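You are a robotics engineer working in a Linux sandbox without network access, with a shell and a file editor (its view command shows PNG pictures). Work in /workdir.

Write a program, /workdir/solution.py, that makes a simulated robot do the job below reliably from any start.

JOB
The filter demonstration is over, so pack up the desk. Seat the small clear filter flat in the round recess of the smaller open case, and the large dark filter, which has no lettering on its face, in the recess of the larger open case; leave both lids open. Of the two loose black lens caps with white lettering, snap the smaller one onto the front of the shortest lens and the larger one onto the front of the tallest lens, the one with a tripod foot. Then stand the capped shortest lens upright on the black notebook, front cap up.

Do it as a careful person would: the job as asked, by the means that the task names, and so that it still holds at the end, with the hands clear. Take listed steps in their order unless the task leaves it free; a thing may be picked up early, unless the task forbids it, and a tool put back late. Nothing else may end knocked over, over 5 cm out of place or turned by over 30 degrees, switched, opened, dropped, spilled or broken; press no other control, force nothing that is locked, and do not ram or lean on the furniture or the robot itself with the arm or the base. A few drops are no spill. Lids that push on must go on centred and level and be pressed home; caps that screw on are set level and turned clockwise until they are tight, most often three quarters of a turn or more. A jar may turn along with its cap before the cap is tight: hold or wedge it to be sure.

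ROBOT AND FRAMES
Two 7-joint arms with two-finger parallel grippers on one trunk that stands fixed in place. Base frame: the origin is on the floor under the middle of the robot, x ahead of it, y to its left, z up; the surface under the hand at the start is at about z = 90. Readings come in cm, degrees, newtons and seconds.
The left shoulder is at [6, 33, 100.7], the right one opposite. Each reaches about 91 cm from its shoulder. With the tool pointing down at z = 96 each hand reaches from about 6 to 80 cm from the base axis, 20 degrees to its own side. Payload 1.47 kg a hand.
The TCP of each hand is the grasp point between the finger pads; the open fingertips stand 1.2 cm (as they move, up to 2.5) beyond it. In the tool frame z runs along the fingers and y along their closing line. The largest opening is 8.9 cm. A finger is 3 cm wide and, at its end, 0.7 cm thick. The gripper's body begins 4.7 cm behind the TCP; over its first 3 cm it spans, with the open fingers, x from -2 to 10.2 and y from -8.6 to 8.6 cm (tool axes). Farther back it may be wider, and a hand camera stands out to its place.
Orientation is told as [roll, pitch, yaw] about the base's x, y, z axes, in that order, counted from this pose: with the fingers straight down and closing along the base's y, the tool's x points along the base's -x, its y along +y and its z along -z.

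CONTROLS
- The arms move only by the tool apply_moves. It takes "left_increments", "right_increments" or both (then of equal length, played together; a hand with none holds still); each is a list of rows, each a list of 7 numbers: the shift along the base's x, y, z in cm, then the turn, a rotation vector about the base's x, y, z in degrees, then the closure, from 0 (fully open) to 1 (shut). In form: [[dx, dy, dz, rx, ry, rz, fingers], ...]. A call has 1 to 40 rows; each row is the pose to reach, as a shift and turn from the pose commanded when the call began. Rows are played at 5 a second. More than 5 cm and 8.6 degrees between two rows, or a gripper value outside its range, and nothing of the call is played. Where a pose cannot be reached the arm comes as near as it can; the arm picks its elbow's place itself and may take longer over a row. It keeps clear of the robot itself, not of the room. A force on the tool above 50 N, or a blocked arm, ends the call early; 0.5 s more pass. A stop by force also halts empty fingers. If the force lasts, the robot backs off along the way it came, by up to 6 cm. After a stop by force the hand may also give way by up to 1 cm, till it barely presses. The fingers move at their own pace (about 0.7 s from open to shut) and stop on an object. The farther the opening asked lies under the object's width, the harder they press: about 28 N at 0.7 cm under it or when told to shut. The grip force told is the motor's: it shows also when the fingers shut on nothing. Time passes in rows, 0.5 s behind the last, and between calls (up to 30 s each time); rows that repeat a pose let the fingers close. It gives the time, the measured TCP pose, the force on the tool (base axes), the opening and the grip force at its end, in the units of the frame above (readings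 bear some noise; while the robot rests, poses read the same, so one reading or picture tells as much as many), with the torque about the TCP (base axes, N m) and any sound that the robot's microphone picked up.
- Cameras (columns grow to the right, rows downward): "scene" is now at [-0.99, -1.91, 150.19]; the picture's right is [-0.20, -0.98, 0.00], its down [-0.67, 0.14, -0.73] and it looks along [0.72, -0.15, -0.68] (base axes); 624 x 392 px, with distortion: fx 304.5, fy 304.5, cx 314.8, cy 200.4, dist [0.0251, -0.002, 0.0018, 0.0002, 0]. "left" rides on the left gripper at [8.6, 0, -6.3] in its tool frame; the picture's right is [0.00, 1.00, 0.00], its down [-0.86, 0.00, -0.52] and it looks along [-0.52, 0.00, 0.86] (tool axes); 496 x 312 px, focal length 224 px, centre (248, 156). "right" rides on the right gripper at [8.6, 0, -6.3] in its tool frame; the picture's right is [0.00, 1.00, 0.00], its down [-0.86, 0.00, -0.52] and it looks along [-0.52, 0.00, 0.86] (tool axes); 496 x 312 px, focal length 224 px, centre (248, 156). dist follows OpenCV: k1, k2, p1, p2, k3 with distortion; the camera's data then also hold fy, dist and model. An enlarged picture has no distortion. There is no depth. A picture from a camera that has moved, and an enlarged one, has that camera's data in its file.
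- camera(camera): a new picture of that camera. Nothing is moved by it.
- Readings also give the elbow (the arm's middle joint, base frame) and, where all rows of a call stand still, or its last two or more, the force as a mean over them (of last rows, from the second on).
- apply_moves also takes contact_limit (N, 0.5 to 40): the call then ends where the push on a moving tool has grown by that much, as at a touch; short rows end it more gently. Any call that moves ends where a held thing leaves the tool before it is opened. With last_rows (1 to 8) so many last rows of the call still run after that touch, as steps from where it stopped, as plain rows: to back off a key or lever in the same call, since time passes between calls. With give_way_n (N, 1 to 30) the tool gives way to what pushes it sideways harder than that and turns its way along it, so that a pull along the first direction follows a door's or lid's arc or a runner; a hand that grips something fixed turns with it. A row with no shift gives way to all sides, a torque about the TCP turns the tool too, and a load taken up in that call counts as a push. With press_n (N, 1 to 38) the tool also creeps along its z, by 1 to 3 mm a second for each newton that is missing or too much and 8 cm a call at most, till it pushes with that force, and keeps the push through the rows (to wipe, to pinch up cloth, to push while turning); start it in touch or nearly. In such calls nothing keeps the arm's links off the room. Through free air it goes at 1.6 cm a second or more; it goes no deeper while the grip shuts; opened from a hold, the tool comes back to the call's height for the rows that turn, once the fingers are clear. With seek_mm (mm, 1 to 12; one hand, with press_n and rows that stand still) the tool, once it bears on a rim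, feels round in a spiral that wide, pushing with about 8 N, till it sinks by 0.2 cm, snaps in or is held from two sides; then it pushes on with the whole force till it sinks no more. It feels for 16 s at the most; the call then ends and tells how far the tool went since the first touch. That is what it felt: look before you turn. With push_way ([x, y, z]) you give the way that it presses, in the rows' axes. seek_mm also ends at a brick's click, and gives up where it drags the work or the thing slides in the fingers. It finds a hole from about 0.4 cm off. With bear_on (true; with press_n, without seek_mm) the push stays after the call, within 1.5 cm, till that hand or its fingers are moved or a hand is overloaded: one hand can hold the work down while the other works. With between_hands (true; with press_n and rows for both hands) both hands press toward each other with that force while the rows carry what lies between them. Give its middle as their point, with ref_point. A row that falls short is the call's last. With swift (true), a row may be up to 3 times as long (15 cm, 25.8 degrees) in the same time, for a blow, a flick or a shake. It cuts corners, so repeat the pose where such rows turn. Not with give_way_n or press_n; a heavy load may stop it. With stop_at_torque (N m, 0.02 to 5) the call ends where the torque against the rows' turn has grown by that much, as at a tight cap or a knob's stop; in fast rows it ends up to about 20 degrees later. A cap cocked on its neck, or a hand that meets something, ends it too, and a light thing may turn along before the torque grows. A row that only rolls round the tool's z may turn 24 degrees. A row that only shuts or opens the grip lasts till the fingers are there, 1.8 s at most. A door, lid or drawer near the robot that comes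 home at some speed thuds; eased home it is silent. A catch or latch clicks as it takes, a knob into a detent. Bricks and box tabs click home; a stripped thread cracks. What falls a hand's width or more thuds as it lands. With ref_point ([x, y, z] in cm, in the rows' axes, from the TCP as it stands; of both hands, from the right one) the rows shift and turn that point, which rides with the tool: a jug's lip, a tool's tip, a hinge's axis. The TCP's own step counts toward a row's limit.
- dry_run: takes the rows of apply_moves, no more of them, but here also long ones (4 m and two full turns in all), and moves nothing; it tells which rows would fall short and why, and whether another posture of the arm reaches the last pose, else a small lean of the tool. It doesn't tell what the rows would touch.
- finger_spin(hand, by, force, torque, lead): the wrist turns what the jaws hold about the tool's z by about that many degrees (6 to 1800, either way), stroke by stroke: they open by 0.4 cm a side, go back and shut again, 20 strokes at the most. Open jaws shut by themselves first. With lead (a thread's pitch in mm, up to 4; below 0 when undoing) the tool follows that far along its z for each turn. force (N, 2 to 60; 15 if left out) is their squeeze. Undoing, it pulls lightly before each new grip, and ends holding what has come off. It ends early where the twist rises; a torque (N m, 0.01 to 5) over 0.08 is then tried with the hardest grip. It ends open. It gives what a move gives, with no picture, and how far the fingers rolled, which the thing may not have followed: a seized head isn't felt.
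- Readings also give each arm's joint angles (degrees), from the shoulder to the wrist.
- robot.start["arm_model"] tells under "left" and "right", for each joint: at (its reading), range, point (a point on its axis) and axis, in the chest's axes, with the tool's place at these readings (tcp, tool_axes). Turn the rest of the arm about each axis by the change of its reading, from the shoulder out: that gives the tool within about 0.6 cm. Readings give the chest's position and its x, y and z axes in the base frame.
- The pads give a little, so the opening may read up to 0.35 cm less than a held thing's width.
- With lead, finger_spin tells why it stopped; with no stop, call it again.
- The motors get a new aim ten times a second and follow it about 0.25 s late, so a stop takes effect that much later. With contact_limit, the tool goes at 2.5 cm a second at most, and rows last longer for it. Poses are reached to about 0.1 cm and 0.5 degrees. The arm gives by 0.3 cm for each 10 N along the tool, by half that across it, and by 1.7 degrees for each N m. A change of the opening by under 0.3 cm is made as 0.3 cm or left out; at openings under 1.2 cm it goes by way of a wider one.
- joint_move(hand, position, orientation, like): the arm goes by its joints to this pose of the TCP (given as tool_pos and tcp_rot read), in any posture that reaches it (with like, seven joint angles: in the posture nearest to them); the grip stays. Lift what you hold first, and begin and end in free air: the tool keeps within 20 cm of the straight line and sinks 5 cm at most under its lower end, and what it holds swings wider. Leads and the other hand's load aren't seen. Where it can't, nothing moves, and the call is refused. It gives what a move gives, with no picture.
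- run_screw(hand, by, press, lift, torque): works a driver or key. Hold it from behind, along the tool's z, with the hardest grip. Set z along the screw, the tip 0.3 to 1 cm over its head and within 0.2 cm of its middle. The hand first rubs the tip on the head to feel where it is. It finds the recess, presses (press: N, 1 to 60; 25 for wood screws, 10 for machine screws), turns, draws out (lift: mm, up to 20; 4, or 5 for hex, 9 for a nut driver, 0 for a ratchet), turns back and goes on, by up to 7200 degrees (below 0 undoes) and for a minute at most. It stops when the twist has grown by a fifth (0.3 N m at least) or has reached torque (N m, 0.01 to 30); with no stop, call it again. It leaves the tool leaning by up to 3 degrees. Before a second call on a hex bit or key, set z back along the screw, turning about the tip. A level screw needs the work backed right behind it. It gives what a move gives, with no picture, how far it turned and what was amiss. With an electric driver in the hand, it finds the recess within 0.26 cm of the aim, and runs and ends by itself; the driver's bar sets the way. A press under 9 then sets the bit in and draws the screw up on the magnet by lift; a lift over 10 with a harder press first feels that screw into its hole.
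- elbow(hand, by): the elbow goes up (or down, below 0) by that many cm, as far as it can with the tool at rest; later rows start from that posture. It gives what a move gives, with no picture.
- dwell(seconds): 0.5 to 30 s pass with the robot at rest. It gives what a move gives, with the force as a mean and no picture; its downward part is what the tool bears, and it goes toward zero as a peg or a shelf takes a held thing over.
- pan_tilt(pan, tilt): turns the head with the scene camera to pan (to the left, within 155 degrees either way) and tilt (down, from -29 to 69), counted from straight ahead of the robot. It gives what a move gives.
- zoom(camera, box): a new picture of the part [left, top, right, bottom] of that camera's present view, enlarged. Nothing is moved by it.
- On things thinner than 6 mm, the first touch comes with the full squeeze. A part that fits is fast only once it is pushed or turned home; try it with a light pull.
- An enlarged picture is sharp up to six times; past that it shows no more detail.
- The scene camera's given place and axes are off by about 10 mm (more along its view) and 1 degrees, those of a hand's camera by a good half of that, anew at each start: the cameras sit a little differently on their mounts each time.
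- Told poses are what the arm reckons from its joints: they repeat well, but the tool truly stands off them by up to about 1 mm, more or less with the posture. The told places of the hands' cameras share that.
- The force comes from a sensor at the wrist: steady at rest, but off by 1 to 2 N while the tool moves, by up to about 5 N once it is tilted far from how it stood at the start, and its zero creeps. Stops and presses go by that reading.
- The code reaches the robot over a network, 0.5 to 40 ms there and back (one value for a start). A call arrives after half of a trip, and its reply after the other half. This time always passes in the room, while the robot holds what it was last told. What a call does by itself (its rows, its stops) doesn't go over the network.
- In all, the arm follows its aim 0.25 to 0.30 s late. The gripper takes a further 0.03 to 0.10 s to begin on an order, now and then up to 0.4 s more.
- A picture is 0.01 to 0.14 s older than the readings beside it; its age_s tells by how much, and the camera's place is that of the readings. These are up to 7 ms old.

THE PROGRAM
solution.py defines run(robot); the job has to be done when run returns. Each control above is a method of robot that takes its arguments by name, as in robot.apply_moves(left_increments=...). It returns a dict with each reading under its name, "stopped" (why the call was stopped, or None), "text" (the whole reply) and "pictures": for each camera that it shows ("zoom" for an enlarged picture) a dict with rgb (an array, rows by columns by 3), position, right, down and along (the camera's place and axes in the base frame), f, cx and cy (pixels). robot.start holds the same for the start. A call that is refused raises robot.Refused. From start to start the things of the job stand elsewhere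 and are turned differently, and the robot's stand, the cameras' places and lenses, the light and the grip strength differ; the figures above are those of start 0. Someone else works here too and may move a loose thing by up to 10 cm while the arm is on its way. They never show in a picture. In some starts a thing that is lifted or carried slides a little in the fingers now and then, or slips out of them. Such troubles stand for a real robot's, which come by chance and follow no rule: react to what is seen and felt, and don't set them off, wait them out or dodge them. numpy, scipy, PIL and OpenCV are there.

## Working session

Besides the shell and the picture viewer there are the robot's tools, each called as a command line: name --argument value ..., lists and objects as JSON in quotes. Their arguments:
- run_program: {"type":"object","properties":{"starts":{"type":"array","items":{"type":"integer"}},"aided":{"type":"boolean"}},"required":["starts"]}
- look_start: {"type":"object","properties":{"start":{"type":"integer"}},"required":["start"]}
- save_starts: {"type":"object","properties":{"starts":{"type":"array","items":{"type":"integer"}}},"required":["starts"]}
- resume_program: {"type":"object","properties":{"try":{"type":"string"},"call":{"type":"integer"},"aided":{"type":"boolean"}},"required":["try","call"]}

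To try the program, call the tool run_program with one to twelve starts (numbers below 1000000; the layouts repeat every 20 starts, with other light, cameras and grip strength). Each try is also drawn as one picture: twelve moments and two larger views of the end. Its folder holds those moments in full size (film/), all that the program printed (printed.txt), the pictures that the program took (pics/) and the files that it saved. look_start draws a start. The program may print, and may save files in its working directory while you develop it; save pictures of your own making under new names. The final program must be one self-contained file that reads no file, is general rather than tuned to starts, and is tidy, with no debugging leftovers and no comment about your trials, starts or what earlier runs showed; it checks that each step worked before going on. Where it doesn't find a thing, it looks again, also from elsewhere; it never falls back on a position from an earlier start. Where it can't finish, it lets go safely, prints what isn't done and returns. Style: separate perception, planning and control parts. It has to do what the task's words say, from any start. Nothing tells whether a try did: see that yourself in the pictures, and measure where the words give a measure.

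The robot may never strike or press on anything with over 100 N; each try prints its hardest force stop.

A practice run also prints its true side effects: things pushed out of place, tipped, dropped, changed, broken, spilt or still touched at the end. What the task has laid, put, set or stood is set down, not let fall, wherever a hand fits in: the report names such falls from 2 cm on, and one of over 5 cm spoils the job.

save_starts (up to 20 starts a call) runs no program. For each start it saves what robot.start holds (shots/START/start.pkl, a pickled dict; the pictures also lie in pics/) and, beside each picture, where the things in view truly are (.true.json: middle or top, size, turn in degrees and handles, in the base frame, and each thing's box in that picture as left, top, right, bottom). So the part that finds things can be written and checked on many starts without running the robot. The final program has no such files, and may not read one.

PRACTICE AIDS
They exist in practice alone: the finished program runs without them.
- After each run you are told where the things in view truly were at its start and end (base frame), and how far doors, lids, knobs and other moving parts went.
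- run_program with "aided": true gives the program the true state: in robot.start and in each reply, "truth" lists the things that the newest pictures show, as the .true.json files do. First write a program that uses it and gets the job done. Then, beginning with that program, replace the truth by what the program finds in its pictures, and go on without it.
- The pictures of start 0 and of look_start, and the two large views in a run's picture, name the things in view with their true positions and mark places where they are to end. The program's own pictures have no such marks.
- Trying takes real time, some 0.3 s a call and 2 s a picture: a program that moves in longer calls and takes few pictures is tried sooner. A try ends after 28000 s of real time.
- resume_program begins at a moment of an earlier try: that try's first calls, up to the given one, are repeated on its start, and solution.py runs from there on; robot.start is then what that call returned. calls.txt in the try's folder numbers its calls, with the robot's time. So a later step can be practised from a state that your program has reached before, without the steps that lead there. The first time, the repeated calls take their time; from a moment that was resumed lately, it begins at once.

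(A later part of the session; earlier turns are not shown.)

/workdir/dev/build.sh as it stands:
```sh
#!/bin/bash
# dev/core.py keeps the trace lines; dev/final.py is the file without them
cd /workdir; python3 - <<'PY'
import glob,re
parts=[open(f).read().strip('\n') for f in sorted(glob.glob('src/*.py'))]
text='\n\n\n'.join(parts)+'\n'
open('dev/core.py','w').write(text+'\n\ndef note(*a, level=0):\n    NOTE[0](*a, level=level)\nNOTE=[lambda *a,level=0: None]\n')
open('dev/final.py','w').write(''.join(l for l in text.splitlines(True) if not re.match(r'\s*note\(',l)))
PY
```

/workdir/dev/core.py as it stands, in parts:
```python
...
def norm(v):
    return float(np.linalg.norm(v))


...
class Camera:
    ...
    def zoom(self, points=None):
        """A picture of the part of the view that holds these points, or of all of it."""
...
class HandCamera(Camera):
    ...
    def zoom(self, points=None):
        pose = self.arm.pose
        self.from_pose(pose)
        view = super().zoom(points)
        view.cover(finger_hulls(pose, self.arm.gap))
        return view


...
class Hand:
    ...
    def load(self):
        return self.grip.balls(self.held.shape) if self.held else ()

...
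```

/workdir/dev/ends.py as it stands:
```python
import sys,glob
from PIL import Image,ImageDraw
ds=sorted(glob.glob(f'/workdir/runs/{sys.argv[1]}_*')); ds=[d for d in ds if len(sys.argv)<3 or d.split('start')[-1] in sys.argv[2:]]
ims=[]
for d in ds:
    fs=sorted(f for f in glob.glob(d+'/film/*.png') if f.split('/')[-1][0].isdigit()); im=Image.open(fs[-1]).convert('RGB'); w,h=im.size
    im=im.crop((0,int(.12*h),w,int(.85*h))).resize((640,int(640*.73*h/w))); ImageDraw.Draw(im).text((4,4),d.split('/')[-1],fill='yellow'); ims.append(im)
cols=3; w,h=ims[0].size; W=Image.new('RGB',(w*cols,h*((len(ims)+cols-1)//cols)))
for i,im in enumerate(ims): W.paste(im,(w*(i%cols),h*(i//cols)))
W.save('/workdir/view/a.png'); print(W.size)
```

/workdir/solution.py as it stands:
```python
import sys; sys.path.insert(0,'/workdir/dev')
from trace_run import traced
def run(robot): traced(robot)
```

```bash
cd /workdir; cat > dev/shifts.py <<'E'
import glob,pickle,sys,numpy as np
sys.path.insert(0,'dev')
out=[]
for d in sorted(glob.glob('runs/0[67]*_start*')):
    try: log=pickle.load(open(d+'/log.pkl','rb'))
    except Exception: continue
    if len(log)<60: continue
    for n in ('58mm UV filter case','77mm polarizing filter case','telephoto zoom lens','notebook'):
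        ts=[l['T'][n] for l in log if n in l['T']]
        c=lambda t: np.array(t.get('top',t.get('centre')))[:2]
        out.append((round(float(np.linalg.norm(c(ts[-1])-c(ts[0]))),2),round(abs((ts[-1]['yaw']-ts[0]['yaw']+180)%360-180)),d[5:],n))
print(len(out)//4); print(*sorted(out)[-10:],sep='\n'); print(*sorted(out,key=lambda o:o[1])[-4:],sep='\n')
E
python3 dev/shifts.py; grep -n "MOST_SLIDE" src/*.py; grep -n "def helpful_slides" -A36 src/c_plan.py | cut -d- -f2-
```

```text
46
(4.0, 1, '070_start1136', '77mm polarizing filter case')
(4.0, 1, '072_start1156', '77mm polarizing filter case')
(4.03, 0, '072_start1153', '58mm UV filter case')
(4.07, 0, '070_start1133', '58mm UV filter case')
(4.1, 1, '064_start1116', '77mm polarizing filter case')
(4.11, 3, '070_start1139', '58mm UV filter case')
(4.12, 4, '076_start1187', '58mm UV filter case')
(4.18, 2, '064_start1116', '58mm UV filter case')
(4.18, 3, '072_start1159', '58mm UV filter case')
(4.25, 1, '064_start1119', '58mm UV filter case')
(0.86, 4, '063_start1083', '58mm UV filter case')
(4.12, 4, '076_start1187', '58mm UV filter case')
(0.5, 5, '072_start1151', '58mm UV filter case')
(0.86, 6, '076_start1187', '77mm polarizing filter case')
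src/c_plan.py:226:MOST_SLIDE = 4.2
src/c_plan.py:463:        access -= 3.0 * (moved.strayed > MOST_SLIDE + 0.4)
src/c_plan.py:469:    for length, way in product((1.5, 3.0, MOST_SLIDE), heading_ring(16)):
src/c_plan.py:472:        if path[-1].strayed < MOST_SLIDE + 0.01 and all((gaps(step, others) >= least).all() for step in path) \
src/f_job.py:170:                if case.home is None or case.strayed > MOST_SLIDE + 2:
451:def helpful_slides(desk, planners, case, disc):
    """Shifts that give a case more room, to lie flat or for the hand, as (gain, shift), the best first.

    It stays within a few cm of its home, or goes back there, and bumps into nothing."""
    others = desk.standing(case)
    twin = [other for other in others if other.kind == "case"]
    apart = gaps(case, twin).min(initial=9.0)
    crowded = apart < 3 and not all(map(desk.lies_flat, twin + [case]))

    def worth(moved):
        stations = [planner.put_station(disc, planned_grip(disc), moved) for planner in planners]
        access = max((min(station.merit, GOOD_ACCESS) for station in stations if station), default=-2.0)
        access -= 3.0 * (moved.strayed > MOST_SLIDE + 0.4)
        return access + (gaps(moved, twin).min(initial=max(apart, 0) + 2) if crowded else 0.0)

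    now, least, options = worth(case), np.minimum(gaps(case, others) - 0.1, 0.4), []
    if now > GOOD_ACCESS - 0.6 and not crowded:
        return []
    for length, way in product((1.5, 3.0, MOST_SLIDE), heading_ring(16)):
        shift = length * way
        path = [replace(case, at=case.at + share * shift) for share in (0.5, 1.0)]
        if path[-1].strayed < MOST_SLIDE + 0.01 and all((gaps(step, others) >= least).all() for step in path) \
                and desk.cluttered(footprint(path[-1])).mean() < 0.1:
            options.append((worth(path[-1]) - now - 0.05 * length, shift))
    return sorted((option for option in options if option[0] > 0.4), key=lambda option: -option[0])
```

```bash
cd /workdir; bash dev/build.sh; python3 dev/lint.py dev/final.py; cp dev/final.py solution.py; sed -n 1,30p solution.py; grep -niE "trial|layout|debug|todo|earlier|practice|truth|print\(|open\(" solution.py; grep -n "^# " solution.py | grep -v "====" | head -50; awk 'length>120' solution.py | wc -l
```

```text
unused def run 2339
undefined set()
"""Pack up the desk after a filter demonstration.

Seats both filters in their open cases, snaps both front caps on and stands the capped short
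lens on the notebook.  Lengths are in cm, angles in degrees, forces in N, all in the base frame.

Parts: geometry, perception (pictures -> poses), planning (poses -> clear paths),
control (paths -> robot calls) and the job, which checks each step before it takes the next.
"""
from dataclasses import dataclass, field, replace
from itertools import islice, product

import cv2
import numpy as np
from scipy.ndimage import gaussian_filter1d, maximum_filter
from scipy.spatial.transform import Rotation

# ======================================================================================
# Geometry
# ======================================================================================

UP = np.array([0.0, 0.0, 1.0])
TOOL_DOWN = np.diag([-1.0, 1.0, -1.0])
FULL_GAP = 8.9


def norm(v):
    return float(np.linalg.norm(v))


def unit(v):
929:def footprint(thing):
1328:    extent = (footprint(thing) @ ways).max(0)
1329:    return np.array([((footprint(other) @ ways).min(0) - extent).max() for other in others])
1354:                and desk.cluttered(footprint(path[-1])).mean() < 0.1:
2336:                print(f"Not done: putting the {thing.name} on the {host.name}; {self.reasons.get(thing, 'not begun')}.")
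18:# Geometry
111:# Perception: pictures
204:# Perception: fitting round bodies to their outlines
326:# Perception: the things of the job, and finding them in a picture
883:# Planning
1360:# Control
1561:# Control: what a hand can do
2076:# The job
0
```

run_program --starts '[2020,2021,2022,2023,2024,2025,2026,2027,2028,2029]'

```text
start 2020: the program ran to its end; ended at 799 s after 509 calls; force stops 0; side effects: none; picture: runs/077_start2020/film.png
truly, at the start (base frame, cm): 58mm UV filter middle [42.4, -4.5, 90.3], turned -67.0 degrees; 58mm UV filter case top [59.4, 1.5, 90.3], turned 147.0 degrees; 77mm polarizing filter middle [34.0, -13.0, 90.2], turned -90.0 degrees; 77mm polarizing filter case top [49.0, -13.0, 90.3], turned 90.0 degrees; standard prime lens middle [43.0, -26.0, 93.6], turned -90.0 degrees; telephoto zoom lens middle [47.0, 15.0, 101.5], turned -90.0 degrees; standard prime rear cap middle [43.0, -26.0, 90.7], turned -90.0 degrees; notebook middle [47.0, -43.0, 90.6], turned -90.0 degrees; telephoto lens focus ring middle [47.0, 15.0, 107.3], turned to 0.0 degrees (shut 0.0, open 110.0); telephoto lens zoom ring middle [47.0, 15.0, 102.5], turned to 0.0 degrees (shut 0.0, open 80.0); tripod collar middle [47.0, 13.6, 97.2], turned to 0.0 degrees (shut 0.0, open 90.0); standard lens focus ring middle [43.0, -26.0, 94.9], turned to 0.0 degrees (shut 0.0, open 110.0); telephoto zoom rear cap middle [47.0, 15.0, 90.7], turned -90.0 degrees; 77mm polarizer ring middle [34.0, -13.0, 90.6], turned to -0.0 degrees (shut 0.0, open 360.0); 58mm UV filter case middle [59.4, 1.5, 90.4], turned 147.0 degrees; standard prime front cap middle [32.0, -29.0, 90.4], turned -90.0 degrees
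truly, at the end (base frame, cm): 58mm UV filter middle [59.3, 1.7, 90.7], turned -58.0 degrees; 58mm UV filter case top [59.4, 1.6, 90.3], turned 147.0 degrees; 77mm polarizing filter middle [48.9, -12.8, 90.5], turned -93.0 degrees; 77mm polarizing filter case top [49.0, -12.9, 90.3], turned 89.0 degrees; standard prime lens middle [47.2, -42.9, 94.9], turned -94.0 degrees; telephoto zoom lens middle [47.0, 15.0, 101.5], turned -90.0 degrees; standard prime rear cap middle [47.2, -42.9, 92.0], turned -94.0 degrees; notebook middle [47.0, -43.0, 90.6], turned -90.0 degrees
truly, parts that move: telephoto lens focus ring turns from 0 (shut) to 110 (open) degrees: 0 at the start, 0 to 0 on the way, 0 at the end; telephoto lens zoom ring turns from 0 (shut) to 80 (open) degrees: 0 at the start, 0 to 0 on the way, 0 at the end; tripod collar turns from 0 (shut) to 90 (open) degrees: 0 at the start, 0 to 0 on the way, 0 at the end; standard lens focus ring turns from 0 (shut) to 110 (open) degrees: 0 at the start, 0 to 0 on the way, 0 at the end; 77mm polarizer ring turns from 0 (shut) to 360 (open) degrees: -0 at the start, -0.3 to -0 on the way, -0.2 at the end; 77mm polarizing filter case lid turns from 0 (shut) to 175 (open) degrees: 175 at the start, 175 to 175 on the way, 175 at the end; 58mm UV filter case lid turns from 0 (shut) to 175 (open) degrees: 175 at the start, 175 to 175 on the way, 175 at the end; 58mm neutral density filter case lid turns from 0 (shut) to 175 (open) degrees: -0 at the start, -0 to -0 on the way, -0 at the end

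start 2021: the program ran to its end; ended at 849 s after 533 calls; force stops 0; side effects: none; picture: runs/077_start2021/film.png
truly, at the start (base frame, cm): 58mm UV filter middle [40.9, 9.9, 90.3], turned 38.0 degrees; 58mm UV filter case top [57.7, 16.7, 90.3], turned 83.0 degrees; 77mm polarizing filter middle [44.0, 2.0, 90.2], turned -90.0 degrees; 77mm polarizing filter case top [59.0, 2.0, 90.3], turned 90.0 degrees; standard prime lens middle [53.0, -11.0, 93.6], turned -90.0 degrees; telephoto zoom lens middle [57.0, 30.0, 101.5], turned -90.0 degrees; standard prime rear cap middle [53.0, -11.0, 90.7], turned -90.0 degrees; notebook middle [57.0, -28.0, 90.6], turned -90.0 degrees; telephoto lens focus ring middle [57.0, 30.0, 107.3], turned to 0.0 degrees (shut 0.0, open 110.0); telephoto lens zoom ring middle [57.0, 30.0, 102.5], turned to 0.0 degrees (shut 0.0, open 80.0); tripod collar middle [57.0, 28.6, 97.2], turned to 0.0 degrees (shut 0.0, open 90.0); 77mm polarizer ring middle [44.0, 2.0, 90.6], turned to -0.0 degrees (shut 0.0, open 360.0); telephoto zoom front cap middle [43.0, 30.0, 90.4], turned -90.0 degrees; 58mm UV filter case middle [57.7, 16.7, 90.4], turned 83.0 degrees; standard prime front cap middle [42.0, -14.0, 90.4], turned -90.0 degrees; standard lens focus ring middle [53.0, -11.0, 94.9], turned to 0.0 degrees (shut 0.0, open 110.0)
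truly, at the end (base frame, cm): 58mm UV filter middle [56.5, 13.9, 90.7], turned 31.0 degrees; 58mm UV filter case top [56.5, 13.8, 90.3], turned 83.0 degrees; 77mm polarizing filter middle [58.9, 2.0, 90.5], turned -60.0 degrees; 77mm polarizing filter case top [59.0, 2.0, 90.3], turned 90.0 degrees; standard prime lens middle [57.2, -28.1, 94.9], turned -90.0 degrees; telephoto zoom lens middle [57.1, 30.0, 101.5], turned -90.0 degrees; standard prime rear cap middle [57.2, -28.1, 92.0], turned -90.0 degrees; notebook middle [57.0, -28.0, 90.6], turned -90.0 degrees
truly, parts that move: telephoto lens focus ring turns from 0 (shut) to 110 (open) degrees: 0 at the start, 0 to 0 on the way, 0 at the end; telephoto lens zoom ring turns from 0 (shut) to 80 (open) degrees: 0 at the start, 0 to 0 on the way, 0 at the end; tripod collar turns from 0 (shut) to 90 (open) degrees: 0 at the start, 0 to 0 on the way, 0 at the end; 77mm polarizer ring turns from 0 (shut) to 360 (open) degrees: -0 at the start, -1.9 to -0 on the way, -1.9 at the end; standard lens focus ring turns from 0 (shut) to 110 (open) degrees: 0 at the start, 0 to 0 on the way, 0 at the end; 58mm UV filter case lid turns from 0 (shut) to 175 (open) degrees: 175 at the start, 175 to 175 on the way, 175 at the end; 77mm polarizing filter case lid turns from 0 (shut) to 175 (open) degrees: 175 at the start, 175 to 175 on the way, 175 at the end; 58mm neutral density filter case lid turns from 0 (shut) to 175 (open) degrees: -0 at the start, -0 to -0 on the way, -0 at the end

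start 2022: the program ran to its end; ended at 872 s after 548 calls; force stops 0; side effects: none; picture: runs/077_start2022/film.png
truly, at the start (base frame, cm): 58mm UV filter middle [42.3, 10.9, 90.3], turned -146.0 degrees; 58mm UV filter case top [66.3, 20.4, 90.3], turned -94.0 degrees; 77mm polarizing filter middle [39.0, 2.0, 90.2], turned -90.0 degrees; 77mm polarizing filter case top [54.0, 2.0, 90.3], turned 90.0 degrees; standard prime lens middle [48.0, -11.0, 93.6], turned -90.0 degrees; telephoto zoom lens middle [52.0, 30.0, 101.5], turned -90.0 degrees; standard prime rear cap middle [48.0, -11.0, 90.7], turned -90.0 degrees; notebook middle [51.1, -26.7, 90.6], turned -87.0 degrees; telephoto lens focus ring middle [52.0, 30.0, 107.3], turned to 0.0 degrees (shut 0.0, open 110.0); standard lens focus ring middle [48.0, -11.0, 94.9], turned to 0.0 degrees (shut 0.0, open 110.0); standard prime front cap middle [37.0, -14.0, 90.4], turned -90.0 degrees; telephoto lens zoom ring middle [52.0, 30.0, 102.5], turned to 0.0 degrees (shut 0.0, open 80.0); 77mm polarizer ring middle [39.0, 2.0, 90.6], turned to -0.0 degrees (shut 0.0, open 360.0); tripod collar middle [52.0, 28.6, 97.2], turned to 0.0 degrees (shut 0.0, open 90.0); 77mm polarizing filter case middle [54.0, 2.0, 90.4], turned 90.0 degrees; telephoto zoom front cap middle [38.0, 30.0, 90.4], turned -90.0 degrees
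truly, at the end (base frame, cm): 58mm UV filter middle [66.3, 20.5, 90.7], turned -144.0 degrees; 58mm UV filter case top [66.3, 20.5, 90.3], turned -93.0 degrees; 77mm polarizing filter middle [54.1, 2.1, 90.5], turned -60.0 degrees; 77mm polarizing filter case top [54.0, 2.0, 90.3], turned 90.0 degrees; standard prime lens middle [51.6, -27.0, 94.9], turned -90.0 degrees; telephoto zoom lens middle [52.0, 30.0, 101.5], turned -90.0 degrees; standard prime rear cap middle [51.6, -27.0, 92.0], turned -90.0 degrees; notebook middle [51.1, -26.7, 90.6], turned -87.0 degrees
truly, parts that move: telephoto lens focus ring turns from 0 (shut) to 110 (open) degrees: 0 at the start, 0 to 0 on the way, 0 at the end; standard lens focus ring turns from 0 (shut) to 110 (open) degrees: 0 at the start, 0 to 0 on the way, 0 at the end; telephoto lens zoom ring turns from 0 (shut) to 80 (open) degrees: 0 at the start, 0 to 0 on the way, 0 at the end; 77mm polarizer ring turns from 0 (shut) to 360 (open) degrees: -0 at the start, -4.7 to -0 on the way, -4.7 at the end; tripod collar turns from 0 (shut) to 90 (open) degrees: 0 at the start, 0 to 0 on the way, 0 at the end; 77mm polarizing filter case lid turns from 0 (shut) to 175 (open) degrees: 175 at the start, 175 to 175 on the way, 175 at the end; 58mm UV filter case lid turns from 0 (shut) to 175 (open) degrees: 175 at the start, 175 to 175 on the way, 175 at the end; 58mm polarizing filter case lid turns from 0 (shut) to 175 (open) degrees: -0 at the start, -0 to -0 on the way, -0 at the end

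start 2023: the program ran to its end; ended at 1072 s after 680 calls; force stops 0; side effects: none; picture: runs/077_start2023/film.png
truly, at the start (base frame, cm): 58mm UV filter middle [37.3, 16.5, 90.3], turned -123.0 degrees; 58mm UV filter case top [59.4, 16.4, 90.3], turned -141.0 degrees; 77mm polarizing filter middle [44.0, 7.0, 90.2], turned -90.0 degrees; 77mm polarizing filter case top [59.0, 7.3, 90.9], turned 90.0 degrees; standard prime lens middle [53.0, -6.0, 93.6], turned -90.0 degrees; telephoto zoom lens middle [57.0, 35.0, 101.5], turned -90.0 degrees; standard prime rear cap middle [53.0, -6.0, 90.7], turned -90.0 degrees; notebook middle [57.0, -23.0, 90.6], turned -90.0 degrees; standard lens focus ring middle [53.0, -6.0, 94.9], turned to 0.0 degrees (shut 0.0, open 110.0); standard prime front cap middle [42.0, -9.0, 90.4], turned -90.0 degrees; 77mm polarizer ring middle [44.0, 7.0, 90.6], turned to -0.0 degrees (shut 0.0, open 360.0); 77mm polarizing filter case middle [59.0, 7.3, 90.9], turned 90.0 degrees; telephoto lens focus ring middle [57.0, 35.0, 107.3], turned to 0.0 degrees (shut 0.0, open 110.0); 58mm UV filter case middle [59.4, 16.4, 90.4], turned -141.0 degrees; 77mm polarizing filter case lid middle [68.8, 7.2, 90.3], turned to 175.0 degrees (shut 0.0, open 175.0); telephoto lens zoom ring middle [57.0, 35.0, 102.5], turned to 0.0 degrees (shut 0.0, open 80.0)
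truly, at the end (base frame, cm): 58mm UV filter middle [59.5, 16.7, 90.7], turned -123.0 degrees; 58mm UV filter case top [59.5, 16.6, 90.3], turned -140.0 degrees; 77mm polarizing filter middle [58.3, 5.6, 90.5], turned -9.0 degrees; 77mm polarizing filter case top [58.3, 5.5, 90.3], turned 90.0 degrees; standard prime lens middle [57.3, -23.0, 94.9], turned -89.0 degrees; telephoto zoom lens middle [57.1, 35.0, 101.5], turned -90.0 degrees; standard prime rear cap middle [57.3, -23.0, 92.0], turned -89.0 degrees; notebook middle [57.0, -23.0, 90.6], turned -90.0 degrees
truly, parts that move: standard lens focus ring turns from 0 (shut) to 110 (open) degrees: 0 at the start, 0 to 0 on the way, 0 at the end; 77mm polarizer ring turns from 0 (shut) to 360 (open) degrees: -0 at the start, -0.5 to -0 on the way, -0.2 at the end; telephoto lens focus ring turns from 0 (shut) to 110 (open) degrees: 0 at the start, 0 to 0 on the way, 0 at the end; 77mm polarizing filter case lid turns from 0 (shut) to 175 (open) degrees: 175 at the start, 175 to 175 on the way, 175 at the end; telephoto lens zoom ring turns from 0 (shut) to 80 (open) degrees: 0 at the start, 0 to 0 on the way, 0 at the end; tripod collar turns from 0 (shut) to 90 (open) degrees: 0 at the start, 0 to 0 on the way, 0 at the end; 58mm UV filter case lid turns from 0 (shut) to 175 (open) degrees: 175 at the start, 175 to 175 on the way, 175 at the end; 58mm neutral density filter case lid turns from 0 (shut) to 175 (open) degrees: -0 at the start, -0 to -0 on the way, -0 at the end

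start 2024: the program ran to its end; ended at 792 s after 532 calls; force stops 0; side effects: none; picture: runs/077_start2024/film.png
truly, at the start (base frame, cm): 58mm UV filter middle [42.2, 4.5, 90.3], turned 61.0 degrees; 58mm UV filter case top [65.7, 1.0, 90.3], turned 129.0 degrees; 77mm polarizing filter middle [34.0, -8.0, 90.2], turned -90.0 degrees; 77mm polarizing filter case top [49.0, -8.0, 90.3], turned 90.0 degrees; standard prime lens middle [43.0, -21.0, 93.6], turned -90.0 degrees; telephoto zoom lens middle [47.0, 20.0, 101.5], turned -90.0 degrees; standard prime rear cap middle [43.0, -21.0, 90.7], turned -90.0 degrees; notebook middle [46.2, -38.9, 90.6], turned -5.0 degrees; telephoto lens focus ring middle [47.0, 20.0, 107.3], turned to 0.0 degrees (shut 0.0, open 110.0); telephoto lens zoom ring middle [47.0, 20.0, 102.5], turned to 0.0 degrees (shut 0.0, open 80.0); tripod collar middle [47.0, 18.6, 97.2], turned to 0.0 degrees (shut 0.0, open 90.0); telephoto zoom front cap middle [33.0, 20.0, 90.4], turned -90.0 degrees; telephoto zoom rear cap middle [47.0, 20.0, 90.7], turned -90.0 degrees; 77mm polarizer ring middle [34.0, -8.0, 90.6], turned to -0.0 degrees (shut 0.0, open 360.0); standard lens focus ring middle [43.0, -21.0, 94.9], turned to 0.0 degrees (shut 0.0, open 110.0); 77mm polarizing filter case middle [49.0, -8.0, 90.4], turned 90.0 degrees
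truly, at the end (base frame, cm): 58mm UV filter middle [65.6, 1.1, 90.7], turned 130.0 degrees; 58mm UV filter case top [65.7, 1.0, 90.3], turned 129.0 degrees; 77mm polarizing filter middle [48.9, -7.9, 90.5], turned -93.0 degrees; 77mm polarizing filter case top [49.0, -7.9, 90.3], turned 89.0 degrees; standard prime lens middle [46.9, -38.9, 94.9], turned -89.0 degrees; telephoto zoom lens middle [47.0, 19.9, 101.5], turned -90.0 degrees; standard prime rear cap middle [46.9, -38.9, 92.0], turned -89.0 degrees; notebook middle [46.2, -38.9, 90.6], turned -5.0 degrees
truly, parts that move: telephoto lens focus ring turns from 0 (shut) to 110 (open) degrees: 0 at the start, 0 to 0 on the way, 0 at the end; telephoto lens zoom ring turns from 0 (shut) to 80 (open) degrees: 0 at the start, 0 to 0 on the way, 0 at the end; tripod collar turns from 0 (shut) to 90 (open) degrees: 0 at the start, 0 to 0 on the way, 0 at the end; 77mm polarizer ring turns from 0 (shut) to 360 (open) degrees: -0 at the start, -0.3 to -0 on the way, -0.3 at the end; standard lens focus ring turns from 0 (shut) to 110 (open) degrees: 0 at the start, 0 to 1.2 on the way, 1.2 at the end; wide lens focus ring turns from 0 (shut) to 110 (open) degrees: 0 at the start, 0 to 0 on the way, 0 at the end; 77mm polarizing filter case lid turns from 0 (shut) to 175 (open) degrees: 175 at the start, 175 to 175 on the way, 175 at the end; 58mm UV filter case lid turns from 0 (shut) to 175 (open) degrees: 175 at the start, 175 to 175 on the way, 175 at the end

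start 2025: the program ran to its end; ended at 852 s after 548 calls; force stops 0; side effects: none; picture: runs/077_start2025/film.png
truly, at the start (base frame, cm): 58mm UV filter middle [32.8, 3.6, 90.3], turned 166.0 degrees; 58mm UV filter case top [55.9, 14.8, 90.3], turned 65.0 degrees; 77mm polarizing filter middle [39.0, -3.0, 90.2], turned -90.0 degrees; 77mm polarizing filter case top [54.0, -3.0, 90.3], turned 90.0 degrees; standard prime lens middle [48.0, -16.0, 93.6], turned -90.0 degrees; telephoto zoom lens middle [52.0, 25.0, 101.5], turned -90.0 degrees; standard prime rear cap middle [48.0, -16.0, 90.7], turned -90.0 degrees; notebook middle [52.0, -33.0, 90.6], turned -90.0 degrees; standard lens focus ring middle [48.0, -16.0, 94.9], turned to 0.0 degrees (shut 0.0, open 110.0); telephoto lens focus ring middle [52.0, 25.0, 107.3], turned to 0.0 degrees (shut 0.0, open 110.0); standard prime front cap middle [37.0, -19.0, 90.4], turned -90.0 degrees; 77mm polarizer ring middle [39.0, -3.0, 90.6], turned to -0.0 degrees (shut 0.0, open 360.0); telephoto lens zoom ring middle [52.0, 25.0, 102.5], turned to 0.0 degrees (shut 0.0, open 80.0); 77mm polarizing filter case middle [54.0, -3.0, 90.4], turned 90.0 degrees; tripod collar middle [52.0, 23.6, 97.2], turned to 0.0 degrees (shut 0.0, open 90.0); telephoto zoom front cap middle [38.0, 25.0, 90.4], turned -90.0 degrees
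truly, at the end (base frame, cm): 58mm UV filter middle [57.5, 11.0, 90.7], turned -157.0 degrees; 58mm UV filter case top [57.5, 10.9, 90.3], turned 67.0 degrees; 77mm polarizing filter middle [54.0, -2.8, 90.5], turned -62.0 degrees; 77mm polarizing filter case top [54.0, -2.9, 90.3], turned 89.0 degrees; standard prime lens middle [52.1, -33.1, 94.9], turned -92.0 degrees; telephoto zoom lens middle [52.1, 24.9, 101.5], turned -90.0 degrees; standard prime rear cap middle [52.1, -33.1, 92.0], turned -92.0 degrees; notebook middle [52.0, -33.0, 90.6], turned -90.0 degrees
truly, parts that move: standard lens focus ring turns from 0 (shut) to 110 (open) degrees: 0 at the start, 0 to 0 on the way, 0 at the end; telephoto lens focus ring turns from 0 (shut) to 110 (open) degrees: 0 at the start, 0 to 0 on the way, 0 at the end; 77mm polarizer ring turns from 0 (shut) to 360 (open) degrees: -0 at the start, -0.2 to -0 on the way, -0.1 at the end; telephoto lens zoom ring turns from 0 (shut) to 80 (open) degrees: 0 at the start, 0 to 0 on the way, 0 at the end; tripod collar turns from 0 (shut) to 90 (open) degrees: 0 at the start, 0 to 0 on the way, 0 at the end; 77mm polarizing filter case lid turns from 0 (shut) to 175 (open) degrees: 175 at the start, 175 to 175 on the way, 175 at the end; 58mm UV filter case lid turns from 0 (shut) to 175 (open) degrees: 175 at the start, 175 to 175 on the way, 175 at the end; 58mm neutral density filter case lid turns from 0 (shut) to 175 (open) degrees: -0 at the start, -0 to -0 on the way, -0 at the end

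start 2026: the program ran to its end; ended at 963 s after 581 calls; force stops 0; side effects: none; picture: runs/077_start2026/film.png
truly, at the start (base frame, cm): 58mm UV filter middle [39.4, 10.6, 90.3], turned 168.0 degrees; 58mm UV filter case top [62.4, 14.8, 90.3], turned 168.0 degrees; 77mm polarizing filter middle [39.0, -8.0, 90.2], turned -90.0 degrees; 77mm polarizing filter case top [54.0, -8.0, 90.3], turned 90.0 degrees; standard prime lens middle [48.0, -21.0, 93.6], turned -90.0 degrees; telephoto zoom lens middle [52.0, 20.0, 101.5], turned -90.0 degrees; standard prime rear cap middle [48.0, -21.0, 90.7], turned -90.0 degrees; notebook middle [52.0, -38.0, 90.6], turned -90.0 degrees; standard lens focus ring middle [48.0, -21.0, 94.9], turned to 0.0 degrees (shut 0.0, open 110.0); telephoto lens focus ring middle [52.0, 20.0, 107.3], turned to 0.0 degrees (shut 0.0, open 110.0); 77mm polarizer ring middle [39.0, -8.0, 90.6], turned to -0.0 degrees (shut 0.0, open 360.0); standard prime front cap middle [37.0, -24.0, 90.4], turned -90.0 degrees; telephoto lens zoom ring middle [52.0, 20.0, 102.5], turned to 0.0 degrees (shut 0.0, open 80.0); 77mm polarizing filter case middle [54.0, -8.0, 90.4], turned 90.0 degrees; tripod collar middle [52.0, 18.6, 97.2], turned to 0.0 degrees (shut 0.0, open 90.0); telephoto zoom front cap middle [38.0, 20.0, 90.4], turned -90.0 degrees
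truly, at the end (base frame, cm): 58mm UV filter middle [65.3, 14.7, 90.7], turned 114.0 degrees; 58mm UV filter case top [65.2, 14.7, 90.3], turned 168.0 degrees; 77mm polarizing filter middle [54.0, -7.8, 90.5], turned -91.0 degrees; 77mm polarizing filter case top [54.0, -7.9, 90.3], turned 90.0 degrees; standard prime lens middle [52.4, -38.1, 94.9], turned -92.0 degrees; telephoto zoom lens middle [52.1, 20.1, 101.5], turned -90.0 degrees; standard prime rear cap middle [52.4, -38.1, 92.0], turned -92.0 degrees; notebook middle [52.0, -38.0, 90.6], turned -90.0 degrees
truly, parts that move: standard lens focus ring turns from 0 (shut) to 110 (open) degrees: 0 at the start, 0 to 0 on the way, 0 at the end; telephoto lens focus ring turns from 0 (shut) to 110 (open) degrees: 0 at the start, 0 to 0 on the way, 0 at the end; 77mm polarizer ring turns from 0 (shut) to 360 (open) degrees: -0 at the start, -0.2 to -0 on the way, -0.2 at the end; telephoto lens zoom ring turns from 0 (shut) to 80 (open) degrees: 0 at the start, 0 to 0 on the way, 0 at the end; tripod collar turns from 0 (shut) to 90 (open) degrees: 0 at the start, 0 to 0 on the way, 0 at the end; 77mm polarizing filter case lid turns from 0 (shut) to 175 (open) degrees: 175 at the start, 175 to 175 on the way, 175 at the end; 58mm neutral density filter case lid turns from 0 (shut) to 175 (open) degrees: -0 at the start, -0 to -0 on the way, -0 at the end; 58mm UV filter case lid turns from 0 (shut) to 175 (open) degrees: 175 at the start, 175 to 175 on the way, 175 at the end

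start 2027: the program ran to its end; ended at 1078 s after 666 calls; force stops 0; side effects: none; picture: runs/077_start2027/film.png
truly, at the start (base frame, cm): 58mm UV filter middle [39.7, 3.7, 90.3], turned -165.0 degrees; 58mm UV filter case top [72.5, 11.3, 90.7], turned -43.0 degrees; 77mm polarizing filter middle [44.0, -3.0, 90.2], turned -90.0 degrees; 77mm polarizing filter case top [58.9, -3.1, 90.6], turned 91.0 degrees; standard prime lens middle [53.0, -16.0, 93.6], turned -90.0 degrees; telephoto zoom lens middle [57.0, 25.0, 101.5], turned -90.0 degrees; standard prime rear cap middle [53.0, -16.0, 90.7], turned -90.0 degrees; notebook middle [57.0, -33.0, 90.6], turned -90.0 degrees; telephoto lens focus ring middle [57.0, 25.0, 107.3], turned to 0.0 degrees (shut 0.0, open 110.0); telephoto lens zoom ring middle [57.0, 25.0, 102.5], turned to 0.0 degrees (shut 0.0, open 80.0); 77mm polarizer ring middle [44.0, -3.0, 90.6], turned to 0.0 degrees (shut 0.0, open 360.0); standard prime front cap middle [42.0, -19.0, 90.4], turned -90.0 degrees; telephoto zoom front cap middle [43.0, 25.0, 90.4], turned -90.0 degrees; standard lens focus ring middle [53.0, -16.0, 94.9], turned to 0.0 degrees (shut 0.0, open 110.0); tripod collar middle [57.0, 23.6, 97.2], turned to 0.0 degrees (shut 0.0, open 90.0)
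truly, at the end (base frame, cm): 58mm UV filter middle [71.7, 15.5, 90.7], turned -117.0 degrees; 58mm UV filter case top [71.7, 15.4, 90.3], turned -40.0 degrees; 77mm polarizing filter middle [58.3, -2.4, 90.5], turned -62.0 degrees; 77mm polarizing filter case top [58.3, -2.5, 90.3], turned 98.0 degrees; standard prime lens middle [57.3, -33.1, 94.9], turned -90.0 degrees; telephoto zoom lens middle [57.1, 25.0, 101.5], turned -90.0 degrees; standard prime rear cap middle [57.3, -33.1, 92.0], turned -90.0 degrees; notebook middle [57.0, -33.0, 90.6], turned -90.0 degrees
truly, parts that move: telephoto lens focus ring turns from 0 (shut) to 110 (open) degrees: 0 at the start, 0 to 0 on the way, 0 at the end; telephoto lens zoom ring turns from 0 (shut) to 80 (open) degrees: 0 at the start, 0 to 0 on the way, 0 at the end; 77mm polarizer ring turns from 0 (shut) to 360 (open) degrees: 0 at the start, -0.4 to 0 on the way, -0.4 at the end; standard lens focus ring turns from 0 (shut) to 110 (open) degrees: 0 at the start, 0 to 0 on the way, 0 at the end; tripod collar turns from 0 (shut) to 90 (open) degrees: 0 at the start, 0 to 0 on the way, 0 at the end; 58mm UV filter case lid turns from 0 (shut) to 175 (open) degrees: 175 at the start, 174.8 to 175 on the way, 175 at the end; 77mm polarizing filter case lid turns from 0 (shut) to 175 (open) degrees: 175 at the start, 175 to 175 on the way, 175 at the end; 58mm neutral density filter case lid turns from 0 (shut) to 175 (open) degrees: -0 at the start, -0 to -0 on the way, -0 at the end

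start 2028: the program ran to its end; ended at 986 s after 616 calls; force stops 0; side effects: none; picture: runs/077_start2028/film.png
truly, at the start (base frame, cm): 58mm UV filter middle [38.0, 14.7, 90.3], turned 99.0 degrees; 58mm UV filter case top [67.1, 19.5, 90.3], turned 164.0 degrees; 77mm polarizing filter middle [34.0, -3.0, 90.2], turned -90.0 degrees; 77mm polarizing filter case top [49.0, -3.0, 90.3], turned 90.0 degrees; standard prime lens middle [43.0, -16.0, 93.6], turned -90.0 degrees; telephoto zoom lens middle [47.0, 25.0, 101.5], turned -90.0 degrees; standard prime rear cap middle [43.0, -16.0, 90.7], turned -90.0 degrees; notebook middle [47.0, -33.0, 90.6], turned -90.0 degrees; telephoto lens focus ring middle [47.0, 25.0, 107.3], turned to 0.0 degrees (shut 0.0, open 110.0); telephoto lens zoom ring middle [47.0, 25.0, 102.5], turned to 0.0 degrees (shut 0.0, open 80.0); tripod collar middle [47.0, 23.6, 97.2], turned to 0.0 degrees (shut 0.0, open 90.0); standard lens focus ring middle [43.0, -16.0, 94.9], turned to 0.0 degrees (shut 0.0, open 110.0); telephoto zoom front cap middle [33.0, 25.0, 90.4], turned -90.0 degrees; standard prime front cap middle [32.0, -19.0, 90.4], turned -90.0 degrees; telephoto zoom rear cap middle [47.0, 25.0, 90.7], turned -90.0 degrees; 77mm polarizer ring middle [34.0, -3.0, 90.6], turned to -0.0 degrees (shut 0.0, open 360.0)
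truly, at the end (base frame, cm): 58mm UV filter middle [67.2, 19.5, 90.7], turned 64.0 degrees; 58mm UV filter case top [67.2, 19.4, 90.3], turned 164.0 degrees; 77mm polarizing filter middle [49.1, -2.9, 90.5], turned -58.0 degrees; 77mm polarizing filter case top [49.1, -3.0, 90.3], turned 90.0 degrees; standard prime lens middle [47.6, -33.3, 94.9], turned -95.0 degrees; telephoto zoom lens middle [47.1, 25.0, 101.5], turned -90.0 degrees; standard prime rear cap middle [47.6, -33.3, 92.0], turned -95.0 degrees; notebook middle [47.0, -33.0, 90.6], turned -90.0 degrees
truly, parts that move: telephoto lens focus ring turns from 0 (shut) to 110 (open) degrees: 0 at the start, 0 to 0 on the way, 0 at the end; telephoto lens zoom ring turns from 0 (shut) to 80 (open) degrees: 0 at the start, 0 to 0 on the way, 0 at the end; tripod collar turns from 0 (shut) to 90 (open) degrees: 0 at the start, 0 to 0 on the way, 0 at the end; standard lens focus ring turns from 0 (shut) to 110 (open) degrees: 0 at the start, 0 to 0 on the way, 0 at the end; 77mm polarizer ring turns from 0 (shut) to 360 (open) degrees: -0 at the start, -2.3 to -0 on the way, -2.3 at the end; 77mm polarizing filter case lid turns from 0 (shut) to 175 (open) degrees: 175 at the start, 175 to 175 on the way, 175 at the end; 58mm neutral density filter case lid turns from 0 (shut) to 175 (open) degrees: -0 at the start, -0 to -0 on the way, -0 at the end; 58mm polarizing filter case lid turns from 0 (shut) to 175 (open) degrees: -0 at the start, -0 to -0 on the way, -0 at the end

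start 2029: the program ran to its end; ended at 1009 s after 675 calls; force stops 0; side effects: none; picture: runs/077_start2029/film.png
truly, at the start (base frame, cm): 58mm UV filter middle [18.3, 47.3, 90.3], turned 4.0 degrees; 58mm UV filter case top [30.7, 71.1, 90.3], turned 175.0 degrees; 77mm polarizing filter middle [33.2, 36.1, 90.2], turned -45.0 degrees; 77mm polarizing filter case top [43.8, 46.7, 90.3], turned 135.0 degrees; standard prime lens middle [48.8, 33.3, 93.6], turned -45.0 degrees; telephoto zoom lens middle [22.6, 65.1, 101.5], turned -45.0 degrees; standard prime rear cap middle [48.8, 33.3, 90.7], turned -45.0 degrees; notebook middle [65.0, 23.7, 90.6], turned -142.0 degrees; 77mm polarizer ring middle [33.2, 36.1, 90.6], turned to -0.0 degrees (shut 0.0, open 360.0); telephoto lens focus ring middle [22.6, 65.1, 107.3], turned to 0.0 degrees (shut 0.0, open 110.0); standard lens focus ring middle [48.8, 33.3, 94.9], turned to 0.0 degrees (shut 0.0, open 110.0); standard prime front cap middle [43.1, 23.4, 90.4], turned -45.0 degrees; telephoto lens zoom ring middle [22.6, 65.1, 102.5], turned to 0.0 degrees (shut 0.0, open 80.0); 77mm polarizing filter case middle [43.8, 46.7, 90.4], turned 135.0 degrees
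truly, at the end (base frame, cm): 58mm UV filter middle [33.1, 72.2, 90.7], turned 55.0 degrees; 58mm UV filter case top [33.2, 72.2, 90.3], turned 175.0 degrees; 77mm polarizing filter middle [43.8, 47.0, 90.5], turned 1.0 degrees; 77mm polarizing filter case top [43.8, 47.0, 90.3], turned 135.0 degrees; standard prime lens middle [65.0, 23.5, 94.9], turned -45.0 degrees; telephoto zoom lens middle [22.6, 65.1, 101.5], turned -45.0 degrees; standard prime rear cap middle [65.0, 23.5, 92.0], turned -45.0 degrees; notebook middle [65.0, 23.7, 90.6], turned -142.0 degrees; telephoto zoom front cap middle [22.6, 65.1, 112.3], turned -46.0 degrees; telephoto lens focus ring middle [22.6, 65.1, 107.3], turned to 0.0 degrees (shut 0.0, open 110.0); telephoto lens zoom ring middle [22.6, 65.1, 102.5], turned to 0.0 degrees (shut 0.0, open 80.0); tripod collar middle [23.6, 64.1, 97.2], turned to 0.0 degrees (shut 0.0, open 90.0); telephoto zoom rear cap middle [22.6, 65.1, 90.7], turned -45.0 degrees; 58mm UV filter case middle [33.2, 72.2, 90.4], turned 175.0 degrees
truly, parts that move: 77mm polarizer ring turns from 0 (shut) to 360 (open) degrees: -0 at the start, -2.9 to -0 on the way, -2.8 at the end; telephoto lens focus ring turns from 0 (shut) to 110 (open) degrees: 0 at the start, 0 to 0 on the way, 0 at the end; standard lens focus ring turns from 0 (shut) to 110 (open) degrees: 0 at the start, 0 to 0 on the way, 0 at the end; telephoto lens zoom ring turns from 0 (shut) to 80 (open) degrees: 0 at the start, 0 to 0 on the way, 0 at the end; tripod collar turns from 0 (shut) to 90 (open) degrees: 0 at the start, 0 to 0 on the way, 0 at the end; 77mm polarizing filter case lid turns from 0 (shut) to 175 (open) degrees: 175 at the start, 175 to 175 on the way, 175 at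 the end; 58mm neutral density filter case lid turns from 0 (shut) to 175 (open) degrees: -0 at the start, -0 to -0 on the way, -0 at the end; 58mm UV filter case lid turns from 0 (shut) to 175 (open) degrees: 175 at the start, 175 to 175 on the way, 175 at the end
```

```bash
cd /workdir; python3 dev/ends.py 077; cat runs/077_*/printed.txt; cmp solution.py runs/077_start2020/solution.py && echo same
```

```text
(1920, 1168)
same
```

View /workdir/view/a.png

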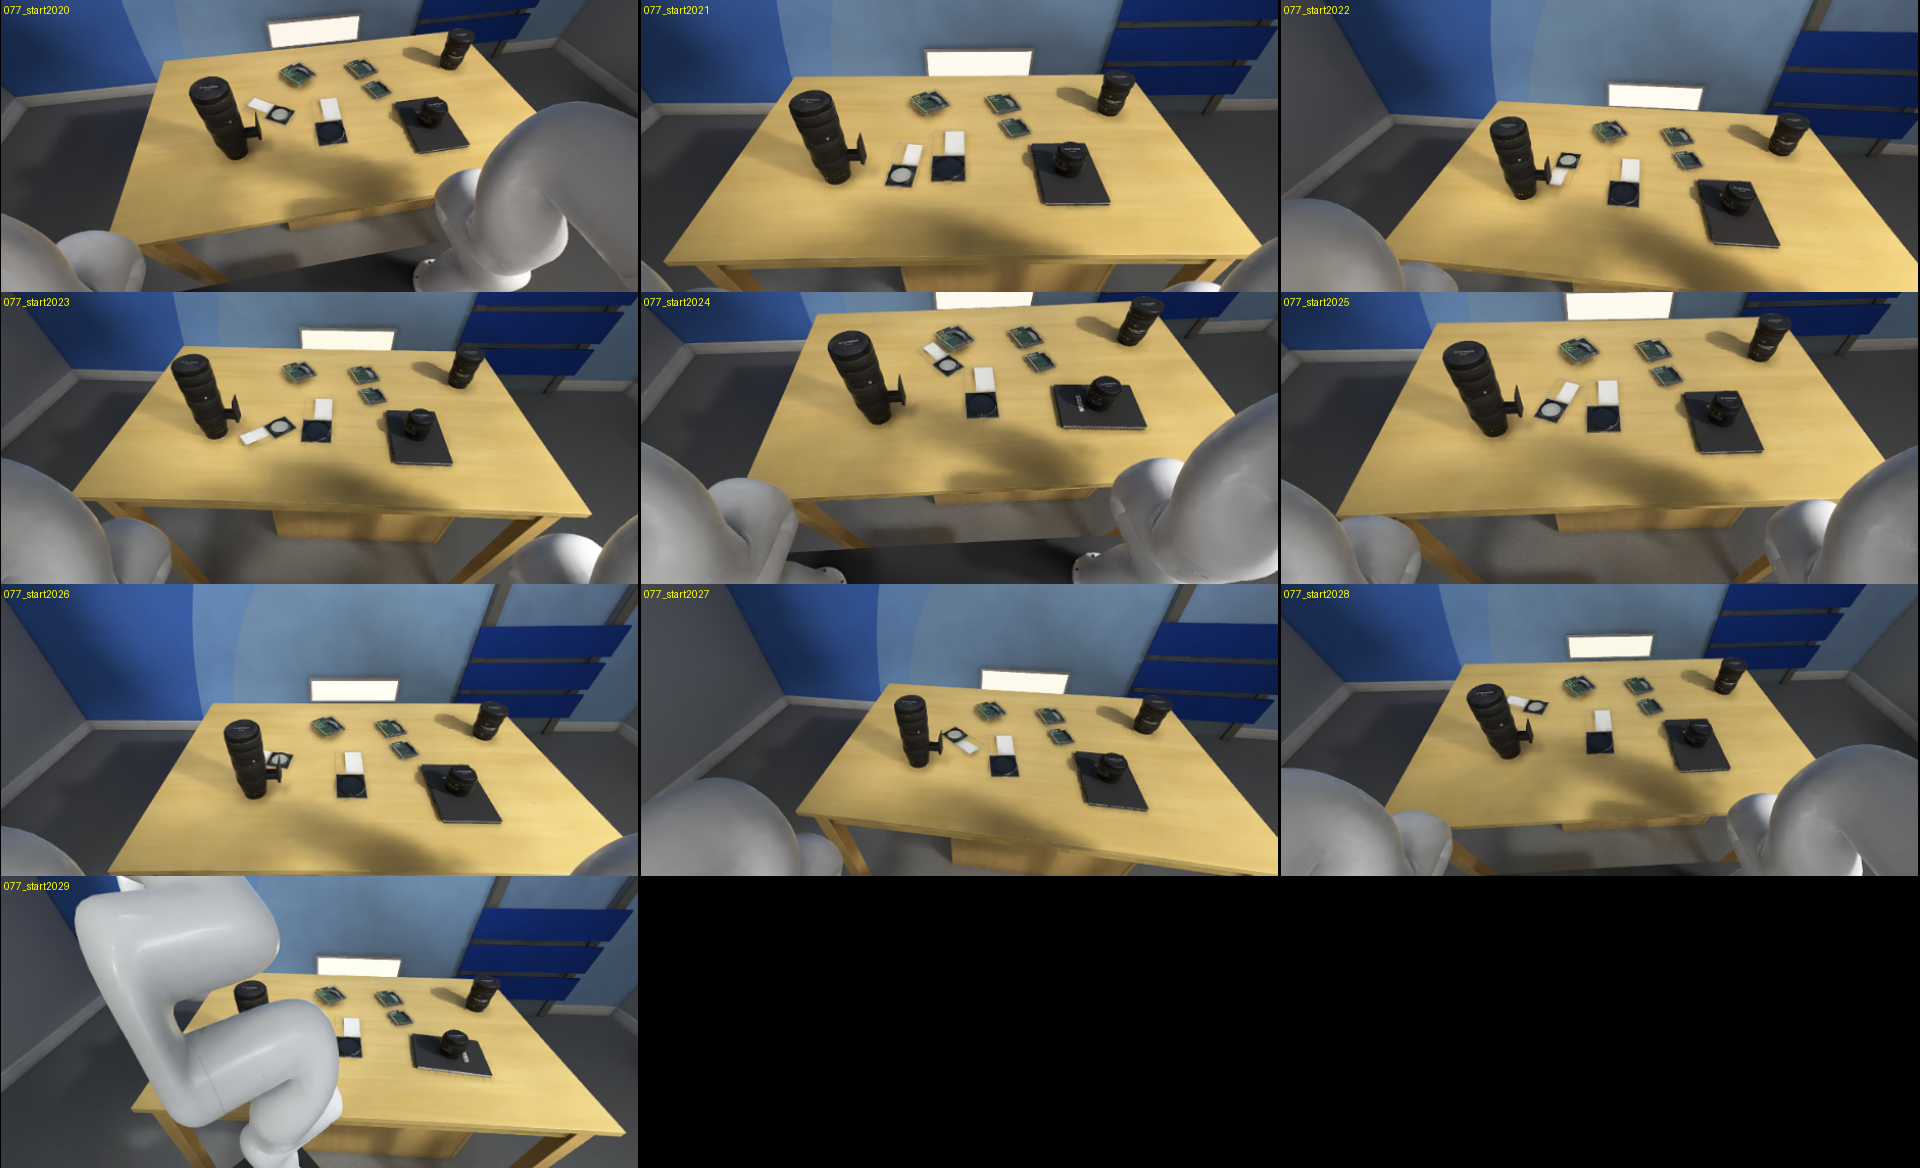

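```bash
cd /workdir; python3 - <<'E'
import cv2,glob,os,numpy as np
for name,starts in (('a',(2023,2026,2027)),('b',(2028,2029))):
    rows=[]
    for s in starts:
        fs=sorted((int(os.path.basename(f).split('_')[0]),f) for f in glob.glob(f'runs/077_start{s}/pics/*zoom.png'))[30:]
        ims=[]
        for n,f in fs:
            im=cv2.imread(f); h,w=im.shape[:2]; k=min(134/w,85/h); im=cv2.resize(im,None,fx=k,fy=k,interpolation=cv2.INTER_AREA)
            c=np.zeros((86,135,3),np.uint8); c[:im.shape[0],:im.shape[1]]=im; cv2.putText(c,str(n),(2,12),0,0.4,(0,0,255),1); ims.append(c)
        while len(ims)%14: ims.append(np.zeros_like(ims[0]))
        bar=np.zeros((20,135*14,3),np.uint8); cv2.putText(bar,str(s),(2,16),0,0.6,(0,255,255),2)
        rows+= [bar]+[np.hstack(ims[i:i+14]) for i in range(0,len(ims),14)]
    cv2.imwrite(f'view/{name}.png',np.vstack(rows))
E
for d in runs/077_*; do echo $d $(ls $d/pics/*zoom.png | wc -l); done
```

```text
runs/077_start2020 72
runs/077_start2021 80
runs/077_start2022 87
runs/077_start2023 105
runs/077_start2024 72
runs/077_start2025 80
runs/077_start2026 95
runs/077_start2027 112
runs/077_start2028 99
runs/077_start2029 100
```

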